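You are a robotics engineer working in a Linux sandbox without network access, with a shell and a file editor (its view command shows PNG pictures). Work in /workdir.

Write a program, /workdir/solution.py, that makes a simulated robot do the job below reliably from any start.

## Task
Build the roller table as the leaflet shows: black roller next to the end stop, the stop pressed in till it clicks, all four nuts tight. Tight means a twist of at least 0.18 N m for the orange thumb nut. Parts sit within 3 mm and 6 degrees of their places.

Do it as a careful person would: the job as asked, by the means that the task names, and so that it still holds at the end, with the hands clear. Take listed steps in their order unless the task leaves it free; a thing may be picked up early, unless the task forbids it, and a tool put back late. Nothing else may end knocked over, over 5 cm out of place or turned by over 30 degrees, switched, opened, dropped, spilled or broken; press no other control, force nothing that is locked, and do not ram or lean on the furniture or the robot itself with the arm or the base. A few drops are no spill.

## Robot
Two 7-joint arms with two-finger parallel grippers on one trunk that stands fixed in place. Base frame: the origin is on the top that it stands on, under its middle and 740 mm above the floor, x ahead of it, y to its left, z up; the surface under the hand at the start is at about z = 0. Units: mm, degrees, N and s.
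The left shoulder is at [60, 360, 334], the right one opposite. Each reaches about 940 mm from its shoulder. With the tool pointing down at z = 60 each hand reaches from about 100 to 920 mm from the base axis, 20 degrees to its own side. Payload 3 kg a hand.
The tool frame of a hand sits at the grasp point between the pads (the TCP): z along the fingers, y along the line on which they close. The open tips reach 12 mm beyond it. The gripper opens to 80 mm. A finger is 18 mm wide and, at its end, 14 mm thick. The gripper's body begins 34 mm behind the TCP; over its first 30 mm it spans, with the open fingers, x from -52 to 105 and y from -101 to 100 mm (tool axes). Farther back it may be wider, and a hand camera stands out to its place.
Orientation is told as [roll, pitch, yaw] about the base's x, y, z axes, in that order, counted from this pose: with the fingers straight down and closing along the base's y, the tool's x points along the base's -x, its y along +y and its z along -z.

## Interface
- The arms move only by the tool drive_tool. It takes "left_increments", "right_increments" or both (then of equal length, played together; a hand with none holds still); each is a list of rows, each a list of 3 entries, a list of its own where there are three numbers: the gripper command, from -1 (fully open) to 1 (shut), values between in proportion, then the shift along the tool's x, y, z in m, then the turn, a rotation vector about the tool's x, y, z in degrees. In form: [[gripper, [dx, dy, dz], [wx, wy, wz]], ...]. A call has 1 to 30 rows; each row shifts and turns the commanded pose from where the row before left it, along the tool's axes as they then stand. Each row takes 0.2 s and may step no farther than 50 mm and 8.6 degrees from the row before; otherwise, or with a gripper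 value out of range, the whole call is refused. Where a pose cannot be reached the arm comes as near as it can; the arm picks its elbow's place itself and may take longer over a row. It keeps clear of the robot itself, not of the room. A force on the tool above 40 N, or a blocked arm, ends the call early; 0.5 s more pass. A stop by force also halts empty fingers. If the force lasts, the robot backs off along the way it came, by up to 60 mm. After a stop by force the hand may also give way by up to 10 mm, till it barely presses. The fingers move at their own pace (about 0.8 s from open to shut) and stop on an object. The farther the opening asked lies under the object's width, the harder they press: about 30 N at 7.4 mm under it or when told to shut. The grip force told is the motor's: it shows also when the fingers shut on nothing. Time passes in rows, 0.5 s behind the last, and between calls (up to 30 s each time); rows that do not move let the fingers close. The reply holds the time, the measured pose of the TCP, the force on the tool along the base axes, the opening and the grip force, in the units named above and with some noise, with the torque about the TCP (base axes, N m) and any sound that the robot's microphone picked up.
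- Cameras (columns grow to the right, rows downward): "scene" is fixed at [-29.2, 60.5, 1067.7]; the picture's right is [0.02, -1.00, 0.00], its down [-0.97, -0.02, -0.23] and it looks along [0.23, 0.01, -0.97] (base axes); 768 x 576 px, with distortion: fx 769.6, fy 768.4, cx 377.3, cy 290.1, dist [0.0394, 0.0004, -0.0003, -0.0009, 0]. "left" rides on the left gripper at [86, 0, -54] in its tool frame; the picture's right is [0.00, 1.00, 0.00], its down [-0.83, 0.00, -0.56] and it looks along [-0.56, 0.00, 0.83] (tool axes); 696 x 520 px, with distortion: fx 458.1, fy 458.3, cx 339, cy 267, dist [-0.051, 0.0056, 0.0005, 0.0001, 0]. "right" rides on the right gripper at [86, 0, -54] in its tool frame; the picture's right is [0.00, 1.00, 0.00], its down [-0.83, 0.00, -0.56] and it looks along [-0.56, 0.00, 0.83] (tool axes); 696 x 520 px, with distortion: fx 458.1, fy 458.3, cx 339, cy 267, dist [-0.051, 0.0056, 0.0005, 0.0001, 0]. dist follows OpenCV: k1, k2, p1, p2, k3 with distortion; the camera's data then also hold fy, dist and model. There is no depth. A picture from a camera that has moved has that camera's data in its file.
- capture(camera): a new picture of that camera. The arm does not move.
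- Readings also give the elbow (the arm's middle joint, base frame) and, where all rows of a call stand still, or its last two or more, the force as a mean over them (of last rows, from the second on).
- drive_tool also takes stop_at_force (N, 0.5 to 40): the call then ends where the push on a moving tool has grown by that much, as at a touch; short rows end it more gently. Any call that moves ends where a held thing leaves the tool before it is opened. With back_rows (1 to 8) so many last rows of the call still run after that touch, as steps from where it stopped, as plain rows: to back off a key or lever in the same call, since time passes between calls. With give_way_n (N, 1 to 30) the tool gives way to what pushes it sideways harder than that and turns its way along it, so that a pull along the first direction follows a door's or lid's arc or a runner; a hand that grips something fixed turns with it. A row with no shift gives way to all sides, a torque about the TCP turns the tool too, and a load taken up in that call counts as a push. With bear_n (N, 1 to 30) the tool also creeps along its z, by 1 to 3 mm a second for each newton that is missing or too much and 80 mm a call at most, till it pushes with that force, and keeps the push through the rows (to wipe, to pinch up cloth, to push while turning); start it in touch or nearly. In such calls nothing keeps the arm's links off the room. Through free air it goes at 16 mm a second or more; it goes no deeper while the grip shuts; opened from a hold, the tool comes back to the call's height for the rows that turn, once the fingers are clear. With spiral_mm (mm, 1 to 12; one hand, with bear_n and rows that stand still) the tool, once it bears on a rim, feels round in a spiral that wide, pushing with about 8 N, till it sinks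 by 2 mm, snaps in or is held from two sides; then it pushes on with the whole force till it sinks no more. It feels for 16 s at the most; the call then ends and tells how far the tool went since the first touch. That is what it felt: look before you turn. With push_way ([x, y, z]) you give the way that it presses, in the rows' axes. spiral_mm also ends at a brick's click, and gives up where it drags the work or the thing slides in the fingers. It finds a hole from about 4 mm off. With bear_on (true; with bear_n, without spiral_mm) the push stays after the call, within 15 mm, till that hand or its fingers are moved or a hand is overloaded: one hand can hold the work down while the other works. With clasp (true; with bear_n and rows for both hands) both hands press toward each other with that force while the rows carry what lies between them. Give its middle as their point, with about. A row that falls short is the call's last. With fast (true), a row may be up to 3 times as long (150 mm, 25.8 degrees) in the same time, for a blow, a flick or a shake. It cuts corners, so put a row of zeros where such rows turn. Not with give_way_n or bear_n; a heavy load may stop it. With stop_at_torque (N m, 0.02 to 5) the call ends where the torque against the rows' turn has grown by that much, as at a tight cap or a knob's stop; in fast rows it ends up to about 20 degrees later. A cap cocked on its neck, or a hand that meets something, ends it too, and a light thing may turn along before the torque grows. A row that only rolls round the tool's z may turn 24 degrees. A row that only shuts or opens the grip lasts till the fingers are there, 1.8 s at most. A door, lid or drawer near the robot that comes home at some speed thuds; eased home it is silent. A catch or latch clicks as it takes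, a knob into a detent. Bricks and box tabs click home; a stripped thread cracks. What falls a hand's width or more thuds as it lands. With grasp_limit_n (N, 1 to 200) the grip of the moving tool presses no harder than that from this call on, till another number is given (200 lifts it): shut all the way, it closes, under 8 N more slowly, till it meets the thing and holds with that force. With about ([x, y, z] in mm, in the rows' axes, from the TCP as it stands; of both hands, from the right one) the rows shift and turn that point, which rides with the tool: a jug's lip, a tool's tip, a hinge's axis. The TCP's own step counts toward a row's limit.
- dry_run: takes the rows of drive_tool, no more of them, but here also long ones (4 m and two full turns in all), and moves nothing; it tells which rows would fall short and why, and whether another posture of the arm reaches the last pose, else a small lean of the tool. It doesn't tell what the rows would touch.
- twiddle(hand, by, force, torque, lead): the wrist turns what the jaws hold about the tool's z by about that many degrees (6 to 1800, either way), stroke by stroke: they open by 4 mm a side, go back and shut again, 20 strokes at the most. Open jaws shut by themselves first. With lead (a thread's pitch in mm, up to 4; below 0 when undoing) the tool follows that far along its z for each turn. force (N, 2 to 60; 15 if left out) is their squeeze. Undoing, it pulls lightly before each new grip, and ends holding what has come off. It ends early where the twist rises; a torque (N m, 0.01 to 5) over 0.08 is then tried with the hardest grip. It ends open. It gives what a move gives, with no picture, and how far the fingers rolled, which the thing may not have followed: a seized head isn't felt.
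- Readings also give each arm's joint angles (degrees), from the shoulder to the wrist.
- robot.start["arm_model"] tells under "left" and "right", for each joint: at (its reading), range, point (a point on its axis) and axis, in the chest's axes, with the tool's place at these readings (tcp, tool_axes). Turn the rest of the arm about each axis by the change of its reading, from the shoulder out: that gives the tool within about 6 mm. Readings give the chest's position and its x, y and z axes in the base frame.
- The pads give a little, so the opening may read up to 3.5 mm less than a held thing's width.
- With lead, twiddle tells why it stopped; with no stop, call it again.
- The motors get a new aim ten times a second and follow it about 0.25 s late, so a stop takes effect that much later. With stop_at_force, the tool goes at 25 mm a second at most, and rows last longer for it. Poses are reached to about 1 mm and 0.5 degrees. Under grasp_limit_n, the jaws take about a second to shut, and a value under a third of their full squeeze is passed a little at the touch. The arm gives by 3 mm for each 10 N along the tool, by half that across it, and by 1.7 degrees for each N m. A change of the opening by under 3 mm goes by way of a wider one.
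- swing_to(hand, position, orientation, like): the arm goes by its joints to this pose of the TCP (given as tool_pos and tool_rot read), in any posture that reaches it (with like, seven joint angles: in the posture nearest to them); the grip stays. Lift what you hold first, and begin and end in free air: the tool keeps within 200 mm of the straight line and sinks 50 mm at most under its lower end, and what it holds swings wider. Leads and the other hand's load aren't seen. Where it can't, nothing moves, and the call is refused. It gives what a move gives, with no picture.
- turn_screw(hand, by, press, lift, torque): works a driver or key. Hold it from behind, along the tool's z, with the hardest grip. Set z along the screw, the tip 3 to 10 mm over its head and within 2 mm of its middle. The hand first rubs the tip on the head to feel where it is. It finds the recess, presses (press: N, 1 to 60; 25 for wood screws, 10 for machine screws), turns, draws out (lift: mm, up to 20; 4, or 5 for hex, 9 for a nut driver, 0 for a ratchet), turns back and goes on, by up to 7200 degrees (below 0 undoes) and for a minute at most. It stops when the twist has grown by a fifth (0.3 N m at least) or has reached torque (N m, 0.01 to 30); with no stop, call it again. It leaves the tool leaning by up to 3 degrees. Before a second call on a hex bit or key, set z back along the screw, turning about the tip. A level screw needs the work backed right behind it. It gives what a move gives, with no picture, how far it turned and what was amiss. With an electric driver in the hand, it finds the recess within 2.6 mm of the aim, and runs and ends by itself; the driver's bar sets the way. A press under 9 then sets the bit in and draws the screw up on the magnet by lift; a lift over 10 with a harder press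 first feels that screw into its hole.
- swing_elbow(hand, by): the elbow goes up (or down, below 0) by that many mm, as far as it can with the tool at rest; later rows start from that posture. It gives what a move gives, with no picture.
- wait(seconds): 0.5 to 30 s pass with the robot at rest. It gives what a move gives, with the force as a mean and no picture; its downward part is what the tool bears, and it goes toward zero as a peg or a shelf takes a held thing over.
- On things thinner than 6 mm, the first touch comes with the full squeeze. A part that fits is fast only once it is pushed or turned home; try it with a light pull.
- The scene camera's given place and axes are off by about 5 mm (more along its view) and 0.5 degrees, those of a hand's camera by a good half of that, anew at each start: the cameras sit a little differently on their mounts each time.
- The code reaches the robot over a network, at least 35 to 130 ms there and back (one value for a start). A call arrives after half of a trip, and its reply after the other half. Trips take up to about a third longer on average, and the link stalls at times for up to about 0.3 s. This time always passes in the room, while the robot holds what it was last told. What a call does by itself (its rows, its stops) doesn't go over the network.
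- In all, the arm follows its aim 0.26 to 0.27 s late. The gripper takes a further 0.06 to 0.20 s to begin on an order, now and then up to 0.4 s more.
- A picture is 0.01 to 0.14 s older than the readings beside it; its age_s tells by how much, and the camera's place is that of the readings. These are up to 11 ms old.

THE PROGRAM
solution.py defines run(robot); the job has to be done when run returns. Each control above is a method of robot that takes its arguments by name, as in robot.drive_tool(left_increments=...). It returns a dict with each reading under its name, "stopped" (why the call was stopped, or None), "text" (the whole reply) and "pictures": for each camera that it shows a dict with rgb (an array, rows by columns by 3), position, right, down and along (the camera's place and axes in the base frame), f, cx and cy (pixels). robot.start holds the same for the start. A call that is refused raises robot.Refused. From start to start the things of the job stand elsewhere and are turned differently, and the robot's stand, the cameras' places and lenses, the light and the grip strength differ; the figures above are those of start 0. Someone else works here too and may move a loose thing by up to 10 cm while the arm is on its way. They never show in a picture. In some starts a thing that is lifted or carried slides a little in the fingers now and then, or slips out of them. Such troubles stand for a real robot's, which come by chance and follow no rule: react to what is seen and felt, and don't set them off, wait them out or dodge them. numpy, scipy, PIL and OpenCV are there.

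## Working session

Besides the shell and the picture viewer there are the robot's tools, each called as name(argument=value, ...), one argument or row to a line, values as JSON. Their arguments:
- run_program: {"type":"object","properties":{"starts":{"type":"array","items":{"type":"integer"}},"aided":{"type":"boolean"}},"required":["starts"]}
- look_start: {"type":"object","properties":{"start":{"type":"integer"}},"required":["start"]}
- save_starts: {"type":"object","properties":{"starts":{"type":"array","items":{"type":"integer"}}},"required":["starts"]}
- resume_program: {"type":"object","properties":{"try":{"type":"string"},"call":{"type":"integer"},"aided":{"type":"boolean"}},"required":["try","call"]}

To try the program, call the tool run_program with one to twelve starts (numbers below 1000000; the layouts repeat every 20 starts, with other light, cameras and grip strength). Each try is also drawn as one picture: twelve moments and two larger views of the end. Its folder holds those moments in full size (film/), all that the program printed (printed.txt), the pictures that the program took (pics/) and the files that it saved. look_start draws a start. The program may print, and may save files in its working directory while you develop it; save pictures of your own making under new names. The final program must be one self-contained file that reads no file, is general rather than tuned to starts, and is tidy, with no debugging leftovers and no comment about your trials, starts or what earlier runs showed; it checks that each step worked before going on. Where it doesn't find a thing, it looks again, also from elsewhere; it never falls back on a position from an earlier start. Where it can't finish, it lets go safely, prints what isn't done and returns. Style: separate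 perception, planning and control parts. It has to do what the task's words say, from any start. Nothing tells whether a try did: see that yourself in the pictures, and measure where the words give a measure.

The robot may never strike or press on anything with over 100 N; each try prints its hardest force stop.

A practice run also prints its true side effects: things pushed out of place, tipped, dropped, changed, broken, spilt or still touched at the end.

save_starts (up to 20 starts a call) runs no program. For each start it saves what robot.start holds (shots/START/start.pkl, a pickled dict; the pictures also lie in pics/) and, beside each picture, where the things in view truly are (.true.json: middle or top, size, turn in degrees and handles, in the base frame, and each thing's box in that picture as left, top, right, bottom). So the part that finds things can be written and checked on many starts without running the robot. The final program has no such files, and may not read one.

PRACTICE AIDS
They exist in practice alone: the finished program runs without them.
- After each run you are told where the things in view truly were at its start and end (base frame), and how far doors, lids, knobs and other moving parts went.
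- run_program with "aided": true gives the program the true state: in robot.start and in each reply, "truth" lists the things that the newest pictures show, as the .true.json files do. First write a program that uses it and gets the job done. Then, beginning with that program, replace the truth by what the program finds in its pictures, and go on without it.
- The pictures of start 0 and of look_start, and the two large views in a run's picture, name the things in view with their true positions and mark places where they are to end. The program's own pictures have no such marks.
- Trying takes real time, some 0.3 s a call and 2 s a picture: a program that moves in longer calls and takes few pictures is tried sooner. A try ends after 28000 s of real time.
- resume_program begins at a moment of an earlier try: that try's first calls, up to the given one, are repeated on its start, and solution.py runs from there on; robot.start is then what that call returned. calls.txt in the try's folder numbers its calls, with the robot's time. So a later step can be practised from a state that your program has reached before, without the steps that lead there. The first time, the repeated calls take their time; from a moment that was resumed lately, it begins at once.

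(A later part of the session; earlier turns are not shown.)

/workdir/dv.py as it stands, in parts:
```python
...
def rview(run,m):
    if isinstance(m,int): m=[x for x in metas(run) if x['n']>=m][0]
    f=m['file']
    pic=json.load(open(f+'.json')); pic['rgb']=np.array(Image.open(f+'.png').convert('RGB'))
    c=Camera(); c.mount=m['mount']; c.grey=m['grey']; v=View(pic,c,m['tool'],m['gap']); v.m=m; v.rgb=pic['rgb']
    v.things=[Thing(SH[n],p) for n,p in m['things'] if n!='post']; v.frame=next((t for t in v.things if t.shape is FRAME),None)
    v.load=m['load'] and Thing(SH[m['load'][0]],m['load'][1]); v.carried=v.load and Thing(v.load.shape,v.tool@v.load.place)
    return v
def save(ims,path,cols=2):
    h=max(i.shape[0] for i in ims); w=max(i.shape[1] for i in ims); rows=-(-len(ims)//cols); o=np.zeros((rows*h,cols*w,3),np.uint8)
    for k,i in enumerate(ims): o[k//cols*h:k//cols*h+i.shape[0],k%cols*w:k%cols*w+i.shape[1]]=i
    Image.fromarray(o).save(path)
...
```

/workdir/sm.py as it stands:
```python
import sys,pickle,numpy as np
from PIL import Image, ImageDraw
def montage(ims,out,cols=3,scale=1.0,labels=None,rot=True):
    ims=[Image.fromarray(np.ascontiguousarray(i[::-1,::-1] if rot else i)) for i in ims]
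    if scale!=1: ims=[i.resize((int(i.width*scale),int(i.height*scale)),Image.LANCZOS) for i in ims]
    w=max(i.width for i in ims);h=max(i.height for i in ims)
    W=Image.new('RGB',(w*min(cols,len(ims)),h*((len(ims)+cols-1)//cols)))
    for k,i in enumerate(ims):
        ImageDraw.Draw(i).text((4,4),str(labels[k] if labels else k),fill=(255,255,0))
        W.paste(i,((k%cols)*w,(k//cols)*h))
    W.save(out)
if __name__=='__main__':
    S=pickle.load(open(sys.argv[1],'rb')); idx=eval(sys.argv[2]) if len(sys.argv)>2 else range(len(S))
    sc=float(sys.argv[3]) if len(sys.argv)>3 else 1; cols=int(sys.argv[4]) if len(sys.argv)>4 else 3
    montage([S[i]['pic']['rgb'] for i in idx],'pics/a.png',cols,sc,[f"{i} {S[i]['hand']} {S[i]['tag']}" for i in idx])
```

```bash
cd /workdir && cat src/p6_job.py
```

```text
# ======================================================================================
# The job
# ======================================================================================

HIGH = 340                                  # the hands are over everything at this height
PARKS = {"left": (380, 540), "right": (380, -540)}
LOOKOUTS = {"left": [(350, 450), (350, 130), (350, 290), (450, 540), (280, 200), (470, 200)],
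            "right": [(350, -170), (350, 130), (350, -20), (400, -420), (280, -100), (470, -100)]}
TIGHT, AMPLE = 0.23, 0.3                    # N m: safely more than the task asks, and where to stop
FREE_TURN, FULL_TURN = 1850, 3600           # a nut is still loose after the first, surely home after the second
TRIES = 6


def lookout(x, y):
    return pose((x, y, HIGH), turn(Y, CAMERA_TILT) @ DOWN)


class Builder:
    """Carries out the leaflet's steps."""

    def __init__(self, robot):
        self.link = Link(robot)
        self.arms = {side: Arm(self.link, side) for side in PARKS}
        self.scene = Scene([arm.linkage.shoulder for arm in self.arms.values()])
        self.planner = Planner(self.scene, {side: arm.linkage for side, arm in self.arms.items()})
        self.transfer = None    # the one under way

    # ---- moving about

    def travel(self, arm, goal, opening=None):
        self.ease_posture(arm)
        route = self.planner.route(arm.side, arm.tool, goal, arm.outline(opening or 0))
        if route is None and arm.tool[2, 3] < HIGH - 60:
            arm.drive(arm.rows_through([raised(arm.aim, 60)], 10))
            route = self.planner.route(arm.side, arm.tool, goal, arm.outline(opening or 0))
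        if route is None:
            raise Mishap(f"the {arm.side} hand has no clear way")
        if opening:
            arm.opening = opening
        arm.follow(route)
        if self.ease_posture(arm):
            arm.follow([goal])

    def ease_posture(self, arm):
        """Brings the elbow back up if the arm has wound itself out of the planned posture; tells whether it did."""
        joints, wanted = arm.reading("joint angles"), arm.linkage.solve(arm.tool)
        eased = (abs(joints[2]) > 32 and arm.linkage.slack(wanted) > 2
                 and min(self.planner.room(tool, arm.outline()) for tool in arm.linkage.arc(joints, wanted)) > 15)
        if eased:
            arm.take_posture(wanted)
        return eased

    def park(self, arm):
        if norm(arm.tool[:2, 3] - PARKS[arm.side]) > 20:
            self.travel(arm, lookout(*PARKS[arm.side]))

    def take_turn(self, side):
        """Parks the other arm and returns this one."""
        for arm in self.arms.values():
            if arm.side != side:
                self.park(arm)
        return self.arms[side]

    # ---- looking

    def look_down(self, side, x, y):
        arm = self.take_turn(side)
        self.travel(arm, lookout(x, y), 80)
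        return arm.look()

    def survey(self):
        """Finds the frame, the leaflet and the parts, and calibrates both cameras."""
        for arm in self.arms.values():
            arm.follow([raised(arm.tool, HIGH - arm.tool[2, 3])])
        views = [view for side in self.arms for view in self.get_bearings(side)]
        self.scene.leaflet = find_leaflet(views, [self.scene.frame]) or self.scene.leaflet
        for view in sorted(views, key=lambda view: -norm(view.tool[:2, 3] - self.scene.frame.middle[:2])):
            self.scene.add_parts(view)
        for side, places in LOOKOUTS.items():
            for place in places[2:]:
                if self.scene.missing():
                    self.scene.add_parts(self.look_down(side, *place))

    def get_bearings(self, side):
        """Looks from above till the frame shows, then calibrates this arm's camera on it."""
        arm, scene = self.arms[side], self.scene
        views = [self.look_down(side, *LOOKOUTS[side][0])]
        for x, y in LOOKOUTS[side][1:]:
            views.append(self.look_down(side, x, y))
            frame = find_frame(views[-1])
            if frame is None:
                continue
            scene.frame = Thing(FRAME, frame)
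            scene.leaflet = scene.leaflet or find_leaflet(views, [scene.frame])
            if scene.leaflet is None:
                continue
            close_views = [views[-1]]
            for tool in self.planner.frame_views(side):
                self.travel(arm, tool)
                close_views.append(arm.look())
            frame = calibrate(arm.camera, close_views, frame)
            if frame is not None:
                scene.frame.place = frame
                return views
        raise Mishap(f"the {side} camera did not find the frame and the leaflet")

    def search(self, near):
        """Takes stock from above, first over a given point, and looks closely wherever a missing part may lie."""
        scene = self.scene
        for side in sorted(LOOKOUTS, key=lambda side: norm(self.arms[side].tool[:2, 3] - near[:2])):
            for place in sorted(LOOKOUTS[side], key=lambda place: norm(place - near[:2] - (80, 0))):
                view = self.look_down(side, *place)
                scene.take_stock(view)
                for shape in scene.missing():
                    for seed in suspects(view, shape, scene.things()):
                        if shape in scene.missing():
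                            self.inspect(Thing(shape, seed), view.place[:3, 3])
                if not scene.missing():
                    return

    def inspect(self, guess, eye):
        """Looks from several sides at a part that lies along the sight from an eye to a guess, and notes how it lies."""
        sights = {side: self.planner.part_views(side, guess.middle) for side in self.arms}
        side = max(sights, key=lambda side: len(sights[side]) - norm(self.arms[side].tool[:3, 3] - guess.middle) / 500)
        arm, views = self.take_turn(side), []
        self.scene.loose.append(guess)
        for tool in sights[side]:
            with contextlib.suppress(Mishap):
                self.travel(arm, tool, 80)
                views.append(arm.look())
        self.scene.loose.remove(guess)
        part = find_stray(guess.shape, guess.place, eye, views, self.scene.things()) if len(views) > 1 else None
        self.scene.loose += [part] if part else []

    # ---- planning a step

    def first_workable(self, transfers, base):
        """The first of these transfers that has clear ways and that the robot agrees to."""
        for transfer in transfers[:12]:
            part, side, hold, grasp = transfer.part, transfer.side, transfer.hold, transfer.grasp
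            arm, home = self.take_turn(side), base @ transfer.seat @ transfer.grip
            self.ease_posture(arm)
            load = np.vstack([PALM, finger_points(hold.shape.width), Thing(hold.shape, inv(transfer.grip)).points])
            there = self.planner.route(side, arm.tool, backed(grasp, STANDOFF), arm.outline(hold.opening))
            back = self.planner.route(side, raised(grasp, LIFT), raised(home, INSERTIONS[part.shape].entry + 9), load, part)
            threading = part.shape is NUT and base is not TABLE
            last = screwed(home, (base @ transfer.seat)[:3, 3], np.linspace(0, FIRST_TURN, 4) if threading else [0])
            if there and back and arm.can_follow([*thinned(there), grasp, *thinned(back), *last]):
                return transfer
        return None

    def choose(self, seat):
        """A transfer of a loose part to its seat; first sets parts down anew till one can go.  Fallen parts go first."""
        for _ in range(5):
            frame = self.scene.frame.place
            parts = sorted(self.scene.parts(seat.shape), key=lambda part: norm(part.middle - (frame @ seat.place)[:3, 3]))
            for astray in (True, False):
                group = [part for part in parts if part.astray == astray]
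                for part in group:
                    transfer = self.first_workable(self.planner.to_seat(part, seat.place), frame)
                    if transfer:
                        return transfer
                if any(self.relay(part, seat.place) for part in group):
                    break
            else:
                break
        raise Mishap(f"no {seat.shape.name} can be reached")

    # ---- handling a part

    def relay(self, part, seat):
        """Sets a part down where it can be taken up better; tells whether there was such a place."""
        ways = (self.first_workable(transfers, TABLE) for transfers in self.planner.relays(part, seat))
        transfer = next(filter(None, ways), None)
        if transfer is None:
            return False
        arm = self.fetch(transfer)
        laid = self.put_down(arm, transfer.seat)
        if laid.shape is RAIL and abs(laid.place[2, 2]) < 0.5:
            self.topple(arm, laid)
        self.back_off(arm)
        if part.astray:
            self.inspect(laid, laid.middle + Z)
        else:
            self.scene.loose.append(laid)
        return True

    def fetch(self, transfer):
        """Takes up the part; returns the arm that holds it."""
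        arm, part, hold = self.arms[transfer.side], transfer.part, transfer.hold
        self.travel(arm, backed(transfer.grasp, STANDOFF), hold.opening)
        if not self.scene.refit(part, arm.look(), 6):
            raise Mishap(f"the {part.shape.name} is no longer where it was")
        self.scene.loose.remove(part)
        grasp = transfer.grasp
        arm.follow([backed(grasp, 25), *between(backed(grasp, 12), grasp, 3)], step=5, stop_at_force=6)
        arm.set_fingers(0)
        if arm.grips(hold.shape):
            slid = change_between(inv(transfer.grip), inv(arm.tool) @ part.place @ transfer.stance)
            arm.load, self.transfer = Thing(hold.shape, nudged(inv(transfer.grip), slid * ALONG_PADS)), transfer
            arm.follow([raised(arm.aim, LIFT)], step=6)
        if not arm.grips(hold.shape):
            arm.let_go(hold.opening)
            raise Mishap(f"the fingers have no good hold on the {part.shape.name}")
        return arm

    def put_down(self, arm, place):
        """Lays the held part down gently and lets it go; returns it as it then lies."""
        self.travel(arm, raised(place, 2 * LIFT) @ inv(arm.load.place))
        seen = find_in_hand(arm.look(), arm.load)
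        if self.planner.room(place @ inv(seen), PALM) > 2:
            arm.load.place = seen
        start = raised(place, 6) @ inv(arm.load.place)
        arm.follow([start])
        arm.lower(start, 6 + BOARD_TOP + 3, 1.5, 3)
        shape, place = arm.load.shape, pose((*arm.carried.middle[:2], place[2, 3]), place[:3, :3])
        arm.let_go(self.transfer.hold.opening)
        return Thing(shape.kind, place @ inv(shape.lean))

    def topple(self, arm, rail):
        """Tips a rail that stands on its side between the open fingers over toward the robot, with a rising push."""
        way = -np.sign(arm.aim[0, 1]) * arm.aim[:3, 1]
        arm.follow([pose(across * way + up * Z) @ arm.aim for across, up in ((5.5, 3), (22, 12), (27, 12))], step=2)
        rail.place = at(*(rail.middle + 15 * way - 3 * Z), yaw_of(rail.place))

    def back_off(self, arm):
        """Draws the open fingers out: up along their pads, then backward."""
        across = arm.aim[:3, 1]
        above = pose(14 * unit(Z - across[2] * across)) @ arm.aim
        arm.follow([above, backed(above, 28)], step=7)

    def line_up(self, arm, place):
        """Brings the held part just over its place in the frame, by pictures that show both."""
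        entry = INSERTIONS[arm.load.shape].entry
        beside = pose(-25 * np.sign(place[1, 3]) * Y) @ place if arm.load.shape is RAIL else place

        def over(spot, height):
            return raised(self.scene.frame.place @ spot, entry + height) @ inv(arm.load.place)

        for _ in range(4):
            self.travel(arm, over(beside, 9))
            if not arm.grips(arm.load.shape):
                raise Mishap(f"the {arm.load.shape.name} is askew in the fingers")
            view = arm.look()
            arm.load.place = find_in_hand(view, arm.load)
            if not self.scene.track_frame(view, arm.carried):
                raise Mishap("the frame is no longer where it was")
            if norm((over(beside, 9) - arm.tool)[:2, 3]) < 4:
                arm.follow([over(place, 7), over(place, 5)], step=13)
                arm.follow([over(place, 3)])
                return over(place, 3)
        raise Mishap(f"the {arm.load.shape.name} cannot be lined up")

    def height_over(self, arm, place):
        return arm.carried.middle[2] - place[2, 3]

    def insert(self, arm, place):
        """Lowers the held part into its place, feeling for the way where it lands on a rim."""
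        shape, insertion = arm.load.shape, INSERTIONS[arm.load.shape]
        lowest, highest = insertion.caught
        for _ in range(3):
            arm.lower(self.line_up(arm, place), insertion.entry + 12, 1.2, insertion.push)
            height, before = self.height_over(arm, place), np.inf
            while highest <= height < before - 1.5:
                arm.bear(4, spiral_mm=3.5)
                height, before = self.height_over(arm, place), height
            if lowest < height < highest:
                return
            arm.follow([raised(arm.aim, insertion.entry + 9 - height)], step=5)
        raise Mishap(f"the {shape.name} does not go in")

    def push_till_click(self, arm):
        """Bears down harder and harder on the end stop; tells whether it clicked."""
        for force in (6, 10, 15, 22, 30):
            arm.bear(force)
            if self.link.heard("snap"):
                return True
        return False

    def start_thread(self, arm):
        """Turns the nut onto its stud under a light push."""
        arm.bear(4, arm.rows_through(screwed(arm.aim, arm.carried.middle, np.linspace(0, FIRST_TURN, 16)[1:])))

    def build_in(self, seat):
        transfer = self.choose(seat)
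        arm = self.fetch(transfer)
        self.insert(arm, transfer.seat)
        if seat.shape is NUT:
            self.start_thread(arm)
        seat.fast = self.push_till_click(arm) if seat.shape is STOP else seat.shape is not NUT
        seat.hand = arm.side, transfer.seat @ transfer.grip
        arm.let_go(INSERTIONS[seat.shape].release)
        self.back_off(arm)
        view = arm.look()
        self.scene.track_frame(view, Thing(seat.shape, self.scene.frame.place @ seat.place))
        if not self.scene.check_seat(seat, view):
            raise Mishap(f"the {seat.shape.name} does not show in its place")

    def press_in(self, seat):
        """Pushes the end stop down with shut fingers till it clicks."""
        side, tool = seat.hand
        arm = self.take_turn(side)
        self.travel(arm, raised(self.scene.frame.place @ tool, 40), HOLDS[STOP][0].opening)
        view = arm.look()
        if not (self.scene.track_frame(view) and self.scene.check_seat(seat, view)):
            raise Mishap("the end stop is no longer in its socket")
        arm.set_fingers(1)
        start = raised(self.scene.frame.place @ tool, 28)
        arm.follow([start], step=8)
        seat.fast = arm.lower(start, 20, 1.2, 5) and self.push_till_click(arm)
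        arm.follow([raised(arm.aim, 30)], step=8)
        if not seat.fast:
            raise Mishap("the end stop does not click")

    # ---- tightening a nut

    def straddle(self, seat):
        """Brings open fingers round a started nut; returns the arm and the span of its strokes."""
        nearest = min(self.arms, key=lambda side: norm(self.arms[side].tool[:3, 3] - seat.part.middle))
        axis = apply(self.scene.frame.place, seat.place[:3, 3])
        grips = self.planner.turning_grips(axis)
        for span, side, first in sorted(grips, key=lambda grip: -min(grip[0], 240) * (1 + (grip[1] == nearest))):
            arm, over = self.take_turn(side), raised(first, 40)
            self.ease_posture(arm)
            route = self.planner.route(side, arm.tool, over, arm.outline(HOLDS[NUT][0].opening))
            if route and arm.can_follow([*thinned(route), *screwed(first, axis, np.linspace(0, span, 12))]):
                break
        else:
            raise Mishap("no hand has room to turn the nut")
        self.travel(arm, over, INSERTIONS[NUT].release)
        view = arm.look()
        if not (self.scene.track_frame(view) and self.scene.check_seat(seat, view)):
            raise Mishap("the nut is no longer on its stud")
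        first[:2, 3] = seat.part.middle[:2]
        arm.follow([raised(first, 25), raised(first, THREAD)], step=5, stop_at_force=6)
        return arm, first, span

    def tighten(self, seat):
        """Runs a started nut down its stud, stroke by stroke, and pulls it tight."""
        arm, first, span = self.straddle(seat)
        turned = FIRST_TURN
        while not seat.fast:
            if turned > FULL_TURN:
                raise Mishap("the nut does not get tight")
            arm.set_fingers(0)
            if not arm.grips(NUT):
                raise Mishap("the fingers did not close well on the nut")
            quick = np.clip(FREE_TURN - turned, 0, span)
            slow = min(span - quick, 6 * (29 - np.ceil(quick / 24)))
            ran = arm.drive(arm.rolls(quick, 24) + arm.rolls(slow, 6), stop_at_torque=0.1)
            if not ran:
                seat.fast = self.pull_tight(arm, span - (yaw_of(first) - yaw_of(arm.aim) + 10) % 360 + 10)
            ahead = (yaw_of(first) - yaw_of(arm.aim) + 10) % 360 - 10
            turned += ahead
            arm.opening = INSERTIONS[NUT].release
            if not seat.fast:
                arm.drive([arm.row()] + arm.rolls(-ahead, 24))
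                arm.follow([raised(first, max(0, THREAD - turned / 360))])
        arm.set_fingers(INSERTIONS[NUT].release)
        self.back_off(arm)

    def pull_tight(self, arm, room):
        """Turns on in small steps while the twist grows; tells whether the nut is tight."""
        twists, best = [0, 0], 0
        while best < AMPLE and 3 * (len(twists) - 1) <= min(room, 60):
            arm.drive(arm.rolls(3, 1.5))
            twists.append(arm.twist)
            best = max(best, np.mean(twists[-3:]))
        return best > TIGHT

    # ---- the whole job

    def free_hands(self):
        """Puts back what a hand still holds, and draws the fingers out of the work."""
        for arm in self.arms.values():
            if arm.load:
                self.put_down(arm, self.transfer.part.place @ self.transfer.stance)
            elif arm.tool[2, 3] < 110:
                arm.set_fingers(min(80, max(arm.gap + 4, arm.opening)))
            if arm.tool[2, 3] < 110:
                self.back_off(arm)

    def recover(self):
        """Frees the hands and looks at everything afresh."""
        self.free_hands()
        self.search(min(self.arms.values(), key=lambda arm: arm.tool[2, 3]).tool[:3, 3])

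    def next_seat(self):
        if self.link.heard("pop"):
            self.scene.seats[0].fast = False
        return self.scene.next_seat()

    def build(self):
        self.survey()
        troubled = bool(self.scene.missing())
        while seat := self.next_seat():
            try:
                if troubled:
                    troubled = False
                    self.recover()
                elif seat.part and seat.shape is NUT:
                    self.tighten(seat)
                elif seat.part and seat.shape is STOP:
                    self.press_in(seat)
                else:
                    self.build_in(seat)
            except Mishap as mishap:
                print(f"{seat.shape.name}: {mishap}")
                troubled, seat.mishaps = True, seat.mishaps + 1
                if seat.mishaps >= TRIES:
                    raise

    def finish(self):
        try:
            self.free_hands()
            for arm in self.arms.values():
                self.park(arm)
        except Mishap as mishap:
            print(f"Could not draw back: {mishap}")


def run(robot):
    builder = Builder(robot)
    try:
        builder.build()
    except Mishap as mishap:
        print(f"Giving up: {mishap}")
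    builder.finish()
    undone = [seat.shape.name for seat in builder.scene.seats if not (seat.part and seat.fast)]
    print("Not done: " + ", ".join(undone) if undone else "The roller table is built.")
```

```bash
cd /workdir && cat lg.sh sm2.py sm3.py; python sm3.py 023_start15 | head -120
```

```text
#!/bin/bash
# lg.sh run from_call to_call
awk -v a=$2 -v b=$3 '/^#[0-9]+/{n=substr($1,2)+0} n>=a && n<=b' runs/$1/log.txt | sed -e "s/, /,/g; s/{'stop_at_force': \([0-9]*\)}/f\1/; s/ drive / /; s/\.0\([],]\)/\1/g; s/changed by//; s/find_in_hand/hand/; s/track_frame frame/frame/; s/ roller//; s/ (left)//; s/ (right)//" | cut -c1-${4:-200}
import sys,re
for d in sys.argv[1:]:
    print('#####',d); line=''; n=0; first=False
    for l in open(f'runs/{d}/log.txt'):
        l=l.rstrip()
        m=re.match(r'#(\d+)',l)
        if m: n=m.group(1)
        if l.startswith('== build_in') or l.startswith('== tighten') or l.startswith('== recover'):
            print(line); line=f'{n} '+l[3:].replace('build_in ','').replace(' roller','')[:8]; last=None
        elif l.startswith('   plan') and 'None' not in l:
            t=eval(l[8:l.rindex(')')+1]); line+=f' {t[1][0].upper()} t{t[5][1]:.0f} x{t[4][0]:.0f} l{t[7]}'
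        elif l.startswith('== insert'): first=True
        elif l.startswith('   fit find_in_hand') and first:
            v=eval(l[l.index('['):l.index(']')+1]); line+=f' hand({v[0]:.1f},{v[1]:.1f},{v[2]:.1f},{v[4]:.0f}|{l.split()[-2]})'; first=False
        elif l.startswith('   height'):
            if l!=last: line+=f' h{float(l.split()[1]):.1f}'
            last=l
        elif l.startswith('   fit track_frame') and 'recover' not in line:
            v=eval(l[l.index('['):l.index(']')+1]); s=float(l.split()[-2]); c=int(l.split()[-1])
            if max(map(abs,v))>1 or s<.6 or c<60: line+=f' fr({v[0]:.1f},{v[1]:.1f},{v[5]:.1f}|{s},{c})'
        elif l.startswith('   straddle'): line+=l[2:]
        elif re.match('[a-zA-Z]',l): line+=f' !{n} '+l.split(': ')[-1].replace('the ','')
    print(line)
"""short story of a run with drops"""
import sys,re
for d in sys.argv[1:]:
    print('#####',d); line=''; n=0
    for l in open(f'runs/{d}/log.txt'):
        l=l.rstrip(); m=re.match(r'#(\d+)',l)
        if m: n=m.group(1)
        z=lambda s:s.replace(', ',',').replace('.0,',',').replace('.0]',']').replace(' roller','')
        if l.startswith('== build_in'):
            k=l[12:]
            if not line or 'done' in st or 'SKIP' in line: print(line); line=f'{n} {k[:6]}:'
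            st=''
        elif l.startswith('   fit check_seat'): st='done'
        elif l.startswith('   plan') and 'None' not in l:
            t=eval(l[8:l.rindex(')')+1]); line+=z(f' {t[1][0].upper()}{t[8]}c{t[2]:.0f}{t[9]}').replace('(','<').replace(')','>')
        elif l.startswith('   plan None') and not l.endswith(' 0'): line+=' (none workable)'
        elif l.startswith('   stray'): line+=z(f' [{n} stray '+l.split('->')[1].strip()+']')
        elif l.startswith('== topple'): line+=' topple'
        elif l.startswith('== insert'): line+=' INS'
        elif l.startswith('== press_in'): line+=' PRESS'
        elif l.startswith('DROP'): line+=f' DROP'
        elif re.match('[a-zA-Z]',l) and not ('slipped' in l and line.endswith('DROP')): line+=f' !{n} '+l.split(': ')[-1].replace('the ','')
    print(line)
##### 023_start15

28 end st: R<12,5>c2[-0,25,1] INS DROP [50 stray ([243.2,-160.1,33],[0,-0,1],-180) 4] R<12,5>c2[0,20,0] INS
68 black : R<25,-4.5>c6[-0,15,180] INS DROP [89 stray ([275.8,-26.8,12.2],[-0,-0,1],1) 4] L<66,5.2>c10[-0,12,-89] [110 stray ([230.3,-135.9,21.5],[-0,0,1],0) 4] R<25,-4.5>c6[-12,10,-2] INS PRESS
133 silver: R<25,-4.5>c4[0,15,-180] INS
148 silver: L<25,-4.5>c10[-0,20,-6] INS DROP [167 stray None 3] [176 stray None 2] [189 stray None 2] [197 stray None 4] [213 stray ([289.1,243.9,61.2],[-0.19,-0,0.98],-178) 4] L<25,-3.5>c12[0,21,2] !217 left hand was stopped on its way [225 stray None 2] [231 stray None 3] [247 stray ([289.2,244,61.2],[0.18,0,0.98],2) 4] L<25,-3.5>c12[0,22,2] !251 left hand was stopped on its way !251 SKIP silver roller left hand was stopped on its way
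253 silver: L<25,-4.5>c7[-0,20,-6] INS
267 silver: L<25,-4.5>c6[-0,20,-6] INS DROP [284 stray ([297.7,420.8,22.5],[-0.04,-0,1],172) 3] L<25,-4.5>c6[0,23,-8] INS !314 silver roller does not go in [329 stray ([298.6,420.7,22.6],[-0.03,-0,1],172) 3] L<25,-4.5>c6[0,23,-8] INS
353 silver: L<25,-4.5>c5[0,30,-6] INS !382 silver roller does not go in [398 stray ([291,551.9,21.6],[0,-0,1],174) 4] L<25,-4.5>c4[0,30,-6] INS !425 silver roller does not go in [441 stray ([291.7,552.4,21.6],[0.01,-0,1],174) 4] L<25,-4.5>c4[0,30,-6] INS !468 silver roller does not go in !468 SKIP silver roller silver roller does not go in
474 rail: L<18,-3.5>c2[-0,20,84] INS DROP [494 stray ([373.2,324.8,6],[0,-0.01,1],88) 4] L<18,-3.5>c3[-0,25,88] INS
510 rail: R<18,-3.5>c1[0,10,90] INS DROP [534 stray ([335.1,-175.1,14],[0,-0.01,1],90) 4] R<18,-3.5>c1[-1,10,90] INS
548 nut: R<25.5,-7.5>c4[0,25,-0] R<25.5,-7.5>c1[0,0,60] INS
575 nut: R<25.5,-7.5>c5[0,35,48] DROP [601 stray ([253.2,-202.1,18.8],[0.08,0,1],118) 4] R<25.5,-7.5>c4[3,29,-30] [624 stray ([328.6,-175.1,17.7],[0.04,0,1],160) 4] R<25.5,-7.5>c1[0,-2,160] INS
639 nut: R<25.5,-7.5>c7[0,40,44] DROP [663 stray ([319.2,-187.2,17.4],[-0.05,-0,1],-23) 4] R<25.5,-7.5>c1[0,-3,157] INS
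680 nut: R<25.5,-7.5>c5[0,30,14] DROP [703 stray ([321.8,-195.1,17.5],[0.04,0,1],167) 4] R<25.5,-7.5>c2[0,-2,167] INS !723 end
```

```bash
cd /workdir && ./lg.sh 023_start15 110 135 230; echo ......; ./lg.sh 023_start15 148 253 200
```

```text
#110 look
   stray black [230,-136,21] -> ([230.3,-135.9,21.5],[-0,0,1],0) 4
#111 265.6 l29  [380.1,539.9,340.4] [0,34.2,-0.1] F [0.6,1,-0.1] T 0.01 gap 80.2 q [-14,128,-18]  
#112 dry every row is in reach
   plan (0,'right',6.1,[230,-136,22],[17.8,0,8.9],[0,10,0],[100,0,41],8,(25,-4.5),[-12,10,-2]) 26
#113 270.1 r18  [257.2,-123.2,78.1] [-11.9,10,-2.2] F [-0.2,0.5,-0.7] T -0.01 gap 41.7 q [18,162,51]  
#114 look
   fit refit black [-0.17,-0.02,-0,0,0,0.01] 0.9 145
#115 273.8 r15 f6 [247.7,-134.2,29.8] [-11.9,10,-2.2] F [0.3,0.6,0] T 0.02 gap 41.7 q [14,163,57]  
#116 275.1 r1  [247.8,-133.6,31.2] [-11.8,9.9,-2.2] F [1.1,0.4,5.2] T -0.01 gap 23.7 q [14,163,57]  
#117 276.3 r3  [247.7,-134.2,41.3] [-11.9,10,-2.2] F [0.3,-0.4,-0.6] T -0.01 gap 23.7 q [16,163,56]  
== insert
#118 279.4 r12  [276.2,47,80.2] [-8.5,9.7,0.4] F [0.8,-0.5,-0.4] T -0.03 gap 23.7 q [21,136,62]  
#119 look
   fit hand black [-0.16,-0.29,0.42,0,0.24,0.45] 0.67 114
   fit frame [0.03,-0.39,-0,0,0,-0.07] 0.8 143
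#120 281.1 r3  [275.7,46.4,76.3] [-8.3,9.3,-0.1] F [0.1,-0.2,-0.6] T 0.01 gap 23.7 q [21,136,63]  
#121 282.1 r2  [275.6,46.5,74.6] [-8.3,9.3,-0.1] F [-0.5,0.8,-1] T 0.03 gap 23.7 q [21,136,64]  
#122 285.9 r29 f3 [275.6,46.7,58.3] [-8,9.9,-0.1] F [-0.2,-0.5,-0.5] T 0.0 gap 23.7 q [20,136,63] row 16: touch 
   height 7.55
#123 290.7 r5 {'bear_n': 4,'spiral_mm': 3.5} [275.3,46,51.1] [-7.8,10.4,-0.2] F [-0.2,-1.3,0.9] T 0.05 gap 23.7 q [20,136,63] row 5: it sank and bears again,or is held from two sides ['the right tool went since the first touch: [-
   height 0.5
#124 291.9 r1  [275.3,46,51] [-7.8,10.4,-0.3] F [0.1,-0.1,0.4] T 0.0 gap 28.8 q [20,136,63]  ['heard: pop']
#125 294.1 r8  [279.9,51.3,92.2] [-7.8,10.4,-0.3] F [-0.6,0.4,-0.2] T 0.0 gap 28.8 q [22,135,61]  
#126 look
   fit frame [1.15,0.24,0,0,-0,-0.17] 0.94 198
   fit check_seat black [-0.74,-0.11,-0,-0,0,-0] 0.82 102
== press_in end stop
#127 296.1 r6  [259.1,1.7,115] [-0.1,20,1.5] F [-0.1,0.3,0.2] T -0.04 gap 35.5 q [27,146,39]  
#128 look
   fit frame [0.07,-0.01,-0,-0,0,0.08] 0.89 191
   fit check_seat end stop [-0.36,-0.19,-0,0,0,-0] 0.95 60
#129 297.4 r1  [259.1,1.7,114.5] [-0.1,20,1.5] F [-0.1,-0.8,0.6] T 0.0 gap 0.0 q [27,146,39]  
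#130 298.7 r3  [258.8,1.9,102.3] [-0.1,20,1.5] F [0.2,-0.5,-0.2] T -0.01 gap 0.0 q [27,146,39]  
#131 301.3 r18 f5 [261.2,1.4,94.5] [-0.1,20,1.5] F [0,0.3,0.9] T -0.02 gap 0.0 q [27,145,39] row 10: touch ['heard: snap']
#132 302.9 r5 {'bear_n': 6} [261.2,1.5,94.5] [-0.1,19.9,1.5] F [-1.1,-1.9,6.2] T 0.0 gap 0.0 q [27,145,39]  
#133 304.5 r5  [260.5,0.8,123.2] [-0.1,20,1.5] F [0.1,0.4,-0.2] T -0.01 gap 0.0 q [27,146,38]  
== build_in silver
#134 dry every row is in reach
   plan (0,'right',4.1,[230,-76,21],[18.2,0,9.4],[0,15,0],[60,0,41],8,(25,-4.5),[0,15,-180]) 150
#135 314.1 r30  [198.2,-75.8,77.7] [-0.4,15.1,-179.5] F [0.1,0.1,-0.1] T -0.04 gap 41.7 q [31,166,-51]  
......
#148 look
   fit frame [0.21,0.08,-0,0,0,-0.05] 0.92 265
   fit check_seat silver [-0.22,-0.01,0,-0,-0,-0] 0.88 117
== build_in silver
#149 341.2 r30  [473.7,-334.1,287.6] [7.6,26.1,63.4] F [0.3,-0.1,-0.4] T 0.0 gap 28.7 q [6,132,-45]  
#150 344.8 r15  [381.7,-539.5,341] [-0.3,34,0.3] F [0.2,-0.3,0.1] T 0.05 gap 28.7 q [-8,128,-18]  
#151 dry every row is in reach
   plan (0,'left',10.1,[270,361,21],[23.6,0,9.9],[0,20,0],[20,0,41],0,(25,-4.5),[-0,20,-6]) 8
#152 348.3 l13  [308.7,356.2,77.8] [0.1,19.8,-6.3] F [-0.8,-0.1,-0.2] T 0.03 gap 41.9 q [-3,170,-2]  
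#153 look
   fit refit silver [0.54,-0.14,0,0,0,0.06] 0.98 133
#154 351.9 l14 f6 [293.5,358.3,30.9] [0.1,19.8,-6.3] F [1.1,0.8,0.9] T 0.02 gap 41.9 q [-3,170,-1]  
#155 353.8 l1  [293.4,358.2,30.9] [-0.1,20.1,-6.4] F [0.4,-0.3,0.2] T 0.03 gap 23.4 q [-3,170,-2]  
#156 355.0 l3  [292.5,359,43] [0,20,-6.4] F [0.4,-0.4,-1] T 0.04 gap 23.4 q [-3,171,-2]  
== insert
#157 358.1 l9  [308.7,191,118.4] [0,19.5,-0.6] F [-0.2,0.2,-0.3] T -0.01 gap 32.7 q [11,162,16]  
#158 359.3 l1  [308.6,190.9,118.3] [0,19.5,-0.6] F [0,-0.5,0.5] T 0.02 gap 0.0 q [11,162,16]  
DROP silver 7 13 [309,191,118]
#159 360.3 l2  [308.6,190.9,118.4] [0,19.5,-0.6] F [-0.2,-0.5,0.2] T -0.04 gap 0.0 q [11,162,16]  
silver: the silver roller slipped out of the fingers
== recover
#160 363.0 l10  [351.4,129.4,340] [0.1,34,0] F [1.3,0.9,0.8] T -0.01 gap 79.6 q [9,130,24]  
#161 look
   fit frame [-0.22,0.34,-0,0,-0,0.06] 0.86 531
   fit refit silver [0.16,-0.15,-0,0,-0,-0.01] 0.95 129
== inspect
#162 368.4 l10  [253.3,262.6,186] [0,34.1,0] F [-0.6,0.1,-0.1] T 0.04 gap 79.6 q [4,165,11]  
#163 look
#164 371.8 l13  [216,256.6,269.8] [0.2,24.7,-70] F [0.4,-0.7,-0.2] T 0.03 gap 79.6 q [8,170,-28]  
#165 look
#166 375.6 l15  [220,263.2,270.1] [-0.2,24.9,-0.1] F [0.5,-0.1,0] T -0.04 gap 79.6 q [6,168,15]  
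#167 look
   stray silver [213,262,59] -> None 3
== inspect
#168 384.0 l13  [378.7,540.8,340.5] [0,34.5,0.2] F [1.1,0.5,0.3] T 0.04 gap 79.6 q [-17,128,-17]  
#169 390.7 r30  [239.5,281.2,147.7] [-0.2,34,-0.3] F [0.7,0.4,-1] T 0.01 gap 79.6 q [27,88,61]  
#170 391.7 r2  [238.3,281.7,144.5] [0.3,34.2,0.5] F [0.1,-0.6,0.2] T -0.01 gap 79.6 q [27,88,60]  
#171 look
#172 393.5 r5  [218.4,281.5,149.5] [0.1,25.1,0.1] F [0,-0.2,-0.2] T 0.0 gap 79.6 q [25,94,65]  
#173 look
#174 400.4 r30  [166.6,196.5,381.8] [-0.2,5,70] F [0.6,-0.2,0.4] T -0.04 gap 79.6 q [34,104,11]  
#175 401.2 r6  [166.7,196.5,381.9] [-0.2,4.9,70] F [0.2,0,-0.7] T 0.0 gap 79.6 q [34,105,11]  ['right hand out of reach,approached as far as the arm can: row 1 (row 1: the arm would meet the other arm
#176 402.1 r4  [166.7,196.5,381.9] [-0.2,4.9,70] F [-0.2,0.6,-0.4] T 0.0 gap 79.6 q [34,105,11]  ['right hand out of reach,approached as far as the arm can: row 1 (row 1: the arm would meet the other 
   stray silver [198,281,18] -> None 2
#177 407.6 swing r0  [166.6,196.5,381.9] [-0.1,5,70.3] F [0.3,0.4,0.3] T 0.01 gap 79.6 q [7,104,9]  
#178 414.2 r30  [376.3,-540.9,338.8] [0.3,34,0] F [0,0.1,-0.3] T 0.0 gap 79.6 q [-46,129,-10]  
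#179 415.2 r2  [380.5,-540.4,340.5] [-0.6,34.2,-0.5] F [-0.3,0,1.2] T 0.01 gap 79.6 q [-46,128,-10]  
#180 417.5 swing r0  [380.2,-540.1,340.8] [-0.6,34.1,-0.5] F [-0.3,0.3,0.2] T 0.02 gap 79.6 q [-0,129,-19]  
#181 418.5 r2  [380.5,-540,339.3] [0,34.3,-0.1] F [0.2,0.3,0] T 0.01 gap 79.6 q [-0,129,-20]  
#182 421.9 l14  [469.2,199.9,339] [0.2,34.2,0.1] F [0.2,0.2,0.3] T -0.02 gap 79.6 q [3,113,15]  
#183 look
   fit frame [0.2,-0.37,-0,0,0,-0.01] 0.9 556
   fit refit silver [0.42,0.66,-0,0,0,-0.17] 0.89 158
   fit refit silver [0.48,0.52,-0,0,0,-0.23] 0.94 159
#184 426.5 l8  [350.3,289.5,339.7] [0.2,34.2,0.1] F [-0.7,0.8,0.4] T 0.03 gap 79.6 q [-0,138,9]  
#185 look
   fit frame [-0.37,0.2,-0,0,0,-0.01] 0.88 507
   fit refit rail [0.27,0.63,-0,0,0,-0.04] 0.98 154
   fit refit silver [-0.19,-0.31,-0,0,-0,0.13] 0.98 128
   fit refit silver [0.37,0.15,-0,0,-0,-0.09] 0.99 128
   fit refit silver [-0.15,-0.24,-0,0,-0,0.21] 0.98 127
== inspect
#186 431.5 l9  [254.5,280.5,185.8] [0,33.9,0] F [0.2,0.2,-0.2] T 0.0 gap 79.6 q [3,166,9]  
#187 look
#188 434.9 l13  [214.4,281.8,319.4] [0,24.8,-70.2] F [0.1,-1.1,0.6] T -0.01 gap 79.6 q [6,166,-32]  
#189 look
   stray silver [214,281,59] -> None 2
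== inspect
#190 443.1 l17  [341.5,278.6,185.8] [0.2,33.9,0.1] F [0.2,-0.3,-0.4] T -0.03 gap 79.6 q [-1,151,8]  
#191 look
#192 446.4 l13  [308.9,259.8,191.3] [-0.1,24.8,-70.1] F [0.8,0.1,-0.1] T 0.01 gap 79.6 q [7,165,-30]  
#193 look
#194 449.8 l13  [321.2,278.7,190.9] [-0.1,25.2,0] F [0.4,-0.1,-0.3] T -0.03 gap 79.6 q [1,160,9]  
#195 look
#196 453.8 l16  [270.7,194,303.8] [-0.3,5.1,69.8] F [0.1,-0.2,0.4] T 0.0 gap 79.6 q [22,167,86]  
#197 look
   stray silver [301,279,59] -> None 4
#198 465.6 l14  [280.4,200.6,340.6] [-0.1,34.4,0.1] F [0.2,0.2,-0.6] T 0.0 gap 79.6 q [1,145,22]  
#199 look
   fit frame [0.3,-0.2,-0,-0,-0,0] 0.85 509
   fit refit silver [0.1,-0.2,-0,0,-0,0.05] 1.0 131
   fit refit silver [0.08,-0.28,-0,0,-0,0.01] 0.99 130
== inspect
#200 470.3 l8  [176.4,276.7,265.6] [0.4,54,0.1] F [-0.8,0.1,0.8] T 0.0 gap 79.6 q [-5,164,14]  
#201 look
== inspect
#202 472.0 l4  [178.2,271,259.3] [0.4,54,0.2] F [-0.1,0.6,0.4] T -0.04 gap 79.6 q [-4,164,14]  
#203 look
#204 475.0 l11  [348.9,450.3,339.3] [-0.1,34.2,0.1] F [0.2,0,0.2] T 0.02 gap 79.6 q [-20,138,-5]  
#205 look
   fit frame [0.18,0.43,-0,0,-0,-0.04] 0.92 270
   fit refit rail [-0.47,-0.4,-0,-0,0,0.06] 0.96 160
   fit refit silver [-0.27,0.25,-0,0,0,0.11] 1.0 129
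   fit refit silver [-0.13,0.08,-0,0,0,0.09] 0.98 130
   fit refit silver [-0.23,0.23,-0,0,0,-0.01] 0.98 131
== inspect
#206 480.5 l11  [330.2,244.2,187.5] [-0.1,34.2,-0.3] F [0.2,-0.7,0.7] T -0.06 gap 79.6 q [-6,152,12]  
#207 look
#208 483.9 l13  [296.7,224.8,193.5] [0,24.9,-69.9] F [-0.4,-0.5,0.1] T 0.0 gap 79.6 q [1,163,-23]  
#209 look
#210 487.2 l13  [310.1,243.7,192.3] [-0.1,24.8,0.1] F [0.1,-0.8,-0.8] T -0.02 gap 79.6 q [-4,161,15]  
#211 look
#212 490.8 l14  [273.8,200.5,317.2] [0.2,14.9,70.1] F [0.3,-0.5,0.3] T -0.04 gap 79.6 q [10,167,84]  
#213 look
   stray silver [290,244,61] -> ([289.1,243.9,61.2],[-0.19,-0,0.98],-178) 4
   scene fra:256,143,0/-88 lea:457,157,0/-101 rai:329,-176,14/90 nut:205,-231,18/153 nut:206,-286,18/44 nut:261,-231,18/180 nut:261,-286,18/89 rai:346,449,14/84 sil:276,424,21/174 sil:290,552,21/174 s
== build_in silver
   plan None 0
== relay
#214 dry every row is in reach
   plan (0,'left',12.3,[289,244,61],[13,0,11.4],[0,32,0],[230,-136,21],0,(25,-3.5),[0,21,2]) 191
#215 523.9 l14  [318.7,244.8,121.2] [0.3,21.2,2.4] F [-0.2,-0.3,0.4] T 0.0 gap 32.1 q [-2,164,14]  
#216 look
   fit refit silver [-0.14,-0.25,0.02,0,-0,0] 0.96 136
#217 526.9 l13 f6 [303.9,245,82.2] [-0.2,21.1,2.3] F [-0.2,-0.5,1.2] T -0.02 gap 32.1 q [-1,166,11] row 12: touch 
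silver: the left hand was stopped on its way
== recover
#218 527.9 l1  [303.1,244.8,82.3] [-0.2,21.1,2.3] F [0.4,0.5,-0.1] T 0.01 gap 36.0 q [-1,166,11]  
#219 530.1 l8  [312.7,245.7,122.4] [-0.2,21.1,2.3] F [0.3,0,0.5] T 0.01 gap 36.0 q [-1,165,14]  
#220 533.2 l10  [349.7,289.9,339.5] [0.1,34.2,0] F [0.4,0.5,0] T 0.02 gap 80.0 q [-6,139,11]  
#221 look
   fit frame [-0.16,0.09,0,0,0,0.02] 0.87 509
   fit refit rail [0.36,-0.02,-0,0,0,-0.04] 0.97 154
   fit refit silver [-0.22,0.07,-0,0,-0,-0.11] 0.99 128
   fit refit silver [-0.24,0.05,-0,0,-0,-0.02] 0.99 129
   fit refit silver [-0.32,0.16,-0,-0,-0,0.05] 0.99 129
== inspect
#222 538.4 l9  [254.1,281,179.1] [0,34.2,-0.1] F [-0.4,-0.2,-0.4] T -0.03 gap 80.0 q [-3,166,10]  
#223 look
#224 541.8 l13  [213.8,281.8,313.4] [0,25.1,-69.8] F [-0.2,-0.4,0.3] T -0.02 gap 80.0 q [2,166,-29]  
#225 look
   stray silver [213,281,52] -> None 2
== inspect
#226 550.1 l17  [338.2,282.3,146.3] [0.3,34,0] F [0.5,-0.2,0.4] T 0.0 gap 80.0 q [-7,153,7]  
#227 look
#228 553.5 l13  [304.9,264,152.1] [-0.1,25.1,-70.1] F [0,-0.7,0.2] T -0.01 gap 80.0 q [2,167,-26]  
#229 look
#230 556.8 l13  [318.4,283.3,152.4] [0,25.1,0] F [-0.1,-0.2,-0.2] T 0.01 gap 80.0 q [-5,162,9]  
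#231 look
   stray silver [299,283,20] -> None 3
#232 566.3 l11  [470,199.2,340.2] [-0.1,34.3,-0.1] F [-0.3,0,-0.6] T -0.02 gap 80.0 q [-3,113,15]  
#233 look
   fit frame [0.55,-0.38,-0,0,0,0.11] 0.9 563
   fit refit silver [0.75,0.51,-0,0,0,0.03] 0.91 158
   fit refit silver [0.91,0.47,-0,0,0,-0.17] 0.9 159
#234 571.1 l9  [280.1,200.6,339.7] [-0.1,34.2,-0.2] F [-0.9,1.4,0.8] T -0.01 gap 80.0 q [-0,145,23]  
#235 look
   fit frame [-0.49,0.01,-0,-0,-0,-0.09] 0.85 514
   fit refit silver [-0.39,-0.7,-0,0,-0,0.05] 0.99 131
   fit refit silver [-0.55,-0.73,-0,0,-0,0.07] 1.0 130
== inspect
== inspect
#236 575.8 l8  [170.1,275.3,241.8] [-0.2,53.9,-0.3] F [0.1,-0.8,-0.4] T 0.02 gap 80.0 q [-6,166,14]  
#237 look
#238 578.8 l11  [350.1,129.3,339.2] [0.1,34.2,0.4] F [0.3,0.3,-0.2] T 0.0 gap 80.0 q [2,130,26]  
#239 look
   fit frame [0.05,-0.05,-0,0,-0,0.1] 0.86 534
   fit refit silver [0.47,0.23,-0,0,0,-0.07] 0.95 129
== inspect
#240 583.9 l9  [329.5,245.3,184.8] [0.1,34.1,-0.1] F [-0.2,0.3,0.3] T 0.01 gap 80.0 q [-3,152,12]  
#241 look
#242 587.2 l13  [295.4,227.3,189.8] [0.2,25.2,-70] F [-0.1,0,0.5] T 0.0 gap 80.0 q [4,164,-24]  
#243 look
#244 590.6 l13  [309,246.4,189.9] [-0.3,25.1,0] F [-0.1,0.6,0.3] T 0.01 gap 80.0 q [-2,161,14]  
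#245 look
#246 594.2 l14  [273,202.5,314.9] [0,15.1,70] F [0.2,-0.3,0.1] T -0.02 gap 80.0 q [11,167,82]  
#247 look
   stray silver [289,246,58] -> ([289.2,244,61.2],[0.18,0,0.98],2) 4
   scene fra:256,143,0/-88 lea:457,157,0/-101 rai:329,-176,14/90 nut:205,-231,18/153 nut:206,-286,18/44 nut:261,-231,18/180 nut:261,-286,18/89 rai:346,449,14/84 sil:276,424,21/174 sil:291,551,21/174 s
== build_in silver
   plan None 0
== relay
#248 dry every row is in reach
   plan (0,'left',12.3,[289,244,61],[13,0,11.4],[0,32,0],[230,-136,21],0,(25,-3.5),[0,22,2]) 184
#249 627.8 l14  [318.3,245.3,121.3] [0.2,21.9,2.7] F [-0.7,0.9,-0.2] T 0.01 gap 32.6 q [1,163,14]  
#250 look
   fit refit silver [0.16,0.28,0.08,0,0,0] 0.93 136
#251 630.6 l13 f6 [303.5,244.2,82.5] [0.2,21.9,2.2] F [-0.5,-0.6,-0.1] T -0.01 gap 32.6 q [2,165,11] row 11: the force on the tool passed its limit at 40 N (the readings are from after 
silver: the left hand was stopped on its way
SKIP silver the left hand was stopped on its way
#252 631.7 l1  [303.4,244.2,82.5] [0.2,21.9,2.2] F [0.1,-0.4,0.1] T 0.02 gap 36.5 q [2,165,11]  
#253 633.9 l8  [313.6,244.4,122.4] [0.2,21.9,2.2] F [-0.3,0,0.5] T -0.01 gap 36.5 q [1,164,13]  
== build_in silver
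```

```bash
cd /workdir && cat dv.py; ls runs/023_start15 | head; ls runs/023_start15/pics | sed -n 1,200p | tr '\n' ' ' | cut -c1-1500
```

```text
"""dev helpers: load the parts as one module, and make views from saved shots"""
import glob,pickle,sys
import numpy as np
np.set_printoptions(precision=2,suppress=True,linewidth=200)
src=''.join(open(f).read() for f in sorted(glob.glob('/workdir/src/p*.py')))
open('/tmp/sol_dev.py','w').write(src); sys.path.insert(0,'/tmp')
from sol_dev import *
from sm import montage
def views(path,cams=None):
    S=pickle.load(open(path,'rb')); cams=cams or {'left':Camera(),'right':Camera()}; V=[]
    for s in S:
        v=View(s['pic'],cams[s['hand']],pose(*s['pose']),s['gap']); v.rgb=s['pic']['rgb']; v.tag=s['tag']; v.hand=s['hand']; v.truth=s.get('truth'); V.append(v)
    return V,cams
def draw(v,things,others=(),scale=1.5,crop=False):
    im=cv2.resize(np.clip(v.image,0,255).astype(np.uint8),None,fx=scale,fy=scale,interpolation=cv2.INTER_CUBIC); A=[]
    for t in things:
        P,_=t.shape.outline(apply(inv(t.place),v.place[:3,3])); P=apply(t.place,P); P=P[v.shows(P,[o for o in others if o is not t])]
        for p in (v.project(P)+0.5)*scale-0.5:
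            x,y=np.round(p).astype(int); im[y:y+1+(scale<3),x:x+1+(scale<3)]=(0,255,255); A.append((x,y))
    if crop and A:
        a=np.maximum(np.min(A,0)-25,0);b=np.max(A,0)+25; im=im[a[1]:b[1],a[0]:b[0]]
    return im
import json,os
from PIL import Image
SH={s.name:s for s in (FRAME,STOP,RAIL,NUT,BLACK,SILVER,LEAFLET)}; SH['post']=FOOT
def metas(run):
    M=pickle.load(open(f'/workdir/runs/{run}/meta.pkl','rb')); F=sorted((f for f in glob.glob(f'/workdir/runs/{run}/pics/*.png') if '/000_' not in f),key=lambda f:int(os.path.basename(f).split('_')[0]))
    for m,f in zip(M,F): m['file']=f[:-4]
    return M
def rview(run,m):
    if isinstance(m,int): m=[x for x in metas(run) if x['n']>=m][0]
    f=m['file']
    pic=json.load(open(f+'.json')); pic['rgb']=np.array(Image.open(f+'.png').convert('RGB'))
    c=Camera(); c.mount=m['mount']; c.grey=m['grey']; v=View(pic,c,m['tool'],m['gap']); v.m=m; v.rgb=pic['rgb']
    v.things=[Thing(SH[n],p) for n,p in m['things'] if n!='post']; v.frame=next((t for t in v.things if t.shape is FRAME),None)
    v.load=m['load'] and Thing(SH[m['load'][0]],m['load'][1]); v.carried=v.load and Thing(v.load.shape,v.tool@v.load.place)
    return v
def save(ims,path,cols=2):
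    h=max(i.shape[0] for i in ims); w=max(i.shape[1] for i in ims); rows=-(-len(ims)//cols); o=np.zeros((rows*h,cols*w,3),np.uint8)
    for k,i in enumerate(ims): o[k//cols*h:k//cols*h+i.shape[0],k%cols*w:k%cols*w+i.shape[1]]=i
    Image.fromarray(o).save(path)
def builder(run,n):
    """a Builder with the scene as it was at a look"""
    v=rview(run,n); s=int(run.split('start')[1])%20
    class R: start=pickle.load(open(f'/workdir/shots/{s}/start.pkl','rb'))
    b=Builder(R); sc=b.scene; T=v.things; sc.frame=T[0]; sc.leaflet=T[1]; k=v.m['built']
    for seat,t in zip(sc.seats,T[2:2+k]): seat.part=t; seat.fast=True
    sc.loose=T[2+k:]; return b,v
calls.txt
film
film.png
log.txt
meta.pkl
pics
printed.txt
solution.py
000_left.json 000_left.png 000_right.json 000_right.png 000_scene.json 000_scene.png 006_left.json 006_left.png 009_left.json 009_left.png 012_left.json 012_left.png 014_left.json 014_left.png 017_left.json 017_left.png 019_left.json 019_left.png 023_right.json 023_right.png 026_right.json 026_right.png 029_right.json 029_right.png 031_right.json 031_right.png 034_right.json 034_right.png 036_right.json 036_right.png 040_right.json 040_right.png 053_right.json 053_right.png 057_left.json 057_left.png 059_left.json 059_left.png 062_left.json 062_left.png 064_left.json 064_left.png 069_right.json 069_right.png 075_right.json 075_right.png 086_right.json 086_right.png 091_right.json 091_right.png 102_right.json 102_right.png 104_right.json 104_right.png 107_right.json 107_right.png 109_right.json 109_right.png 111_right.json 111_right.png 116_left.json 116_left.png 122_left.json 122_left.png 129_left.json 129_left.png 131_left.json 131_left.png 133_left.json 133_left.png 135_left.json 135_left.png 140_right.json 140_right.png 145_right.json 145_right.png 153_right.json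 153_right.png 156_right.json 156_right.png 166_right.json 166_right.png 171_right.json 171_right.png 178_right.json 178_right.png 183_left.json 183_left.png 192_left.json 192_left.png 194_left.json 194_left.png 197_left.json 197_left.png 199_left.json 199_left.png 204_right.json 204_right.png 206_right.json 206_right.png 217_left.json 217_left.png 219_left.json 219_left.png 221_left.json 221_left.png 223_left.json
```

```bash
cd /workdir && cat > /tmp/v.py <<'E'
from dv import *
r='023_start15'
ims=[]
for n in (161,185,207,209,211,216):
    v=rview(r,n); ims.append(np.clip(v.image,0,255).astype(np.uint8))
save(ims,'/tmp/o.png',3)
E
PYTHONPATH=$PYTHONPATH:/workdir python /tmp/v.py
```

```text
(no output)
```

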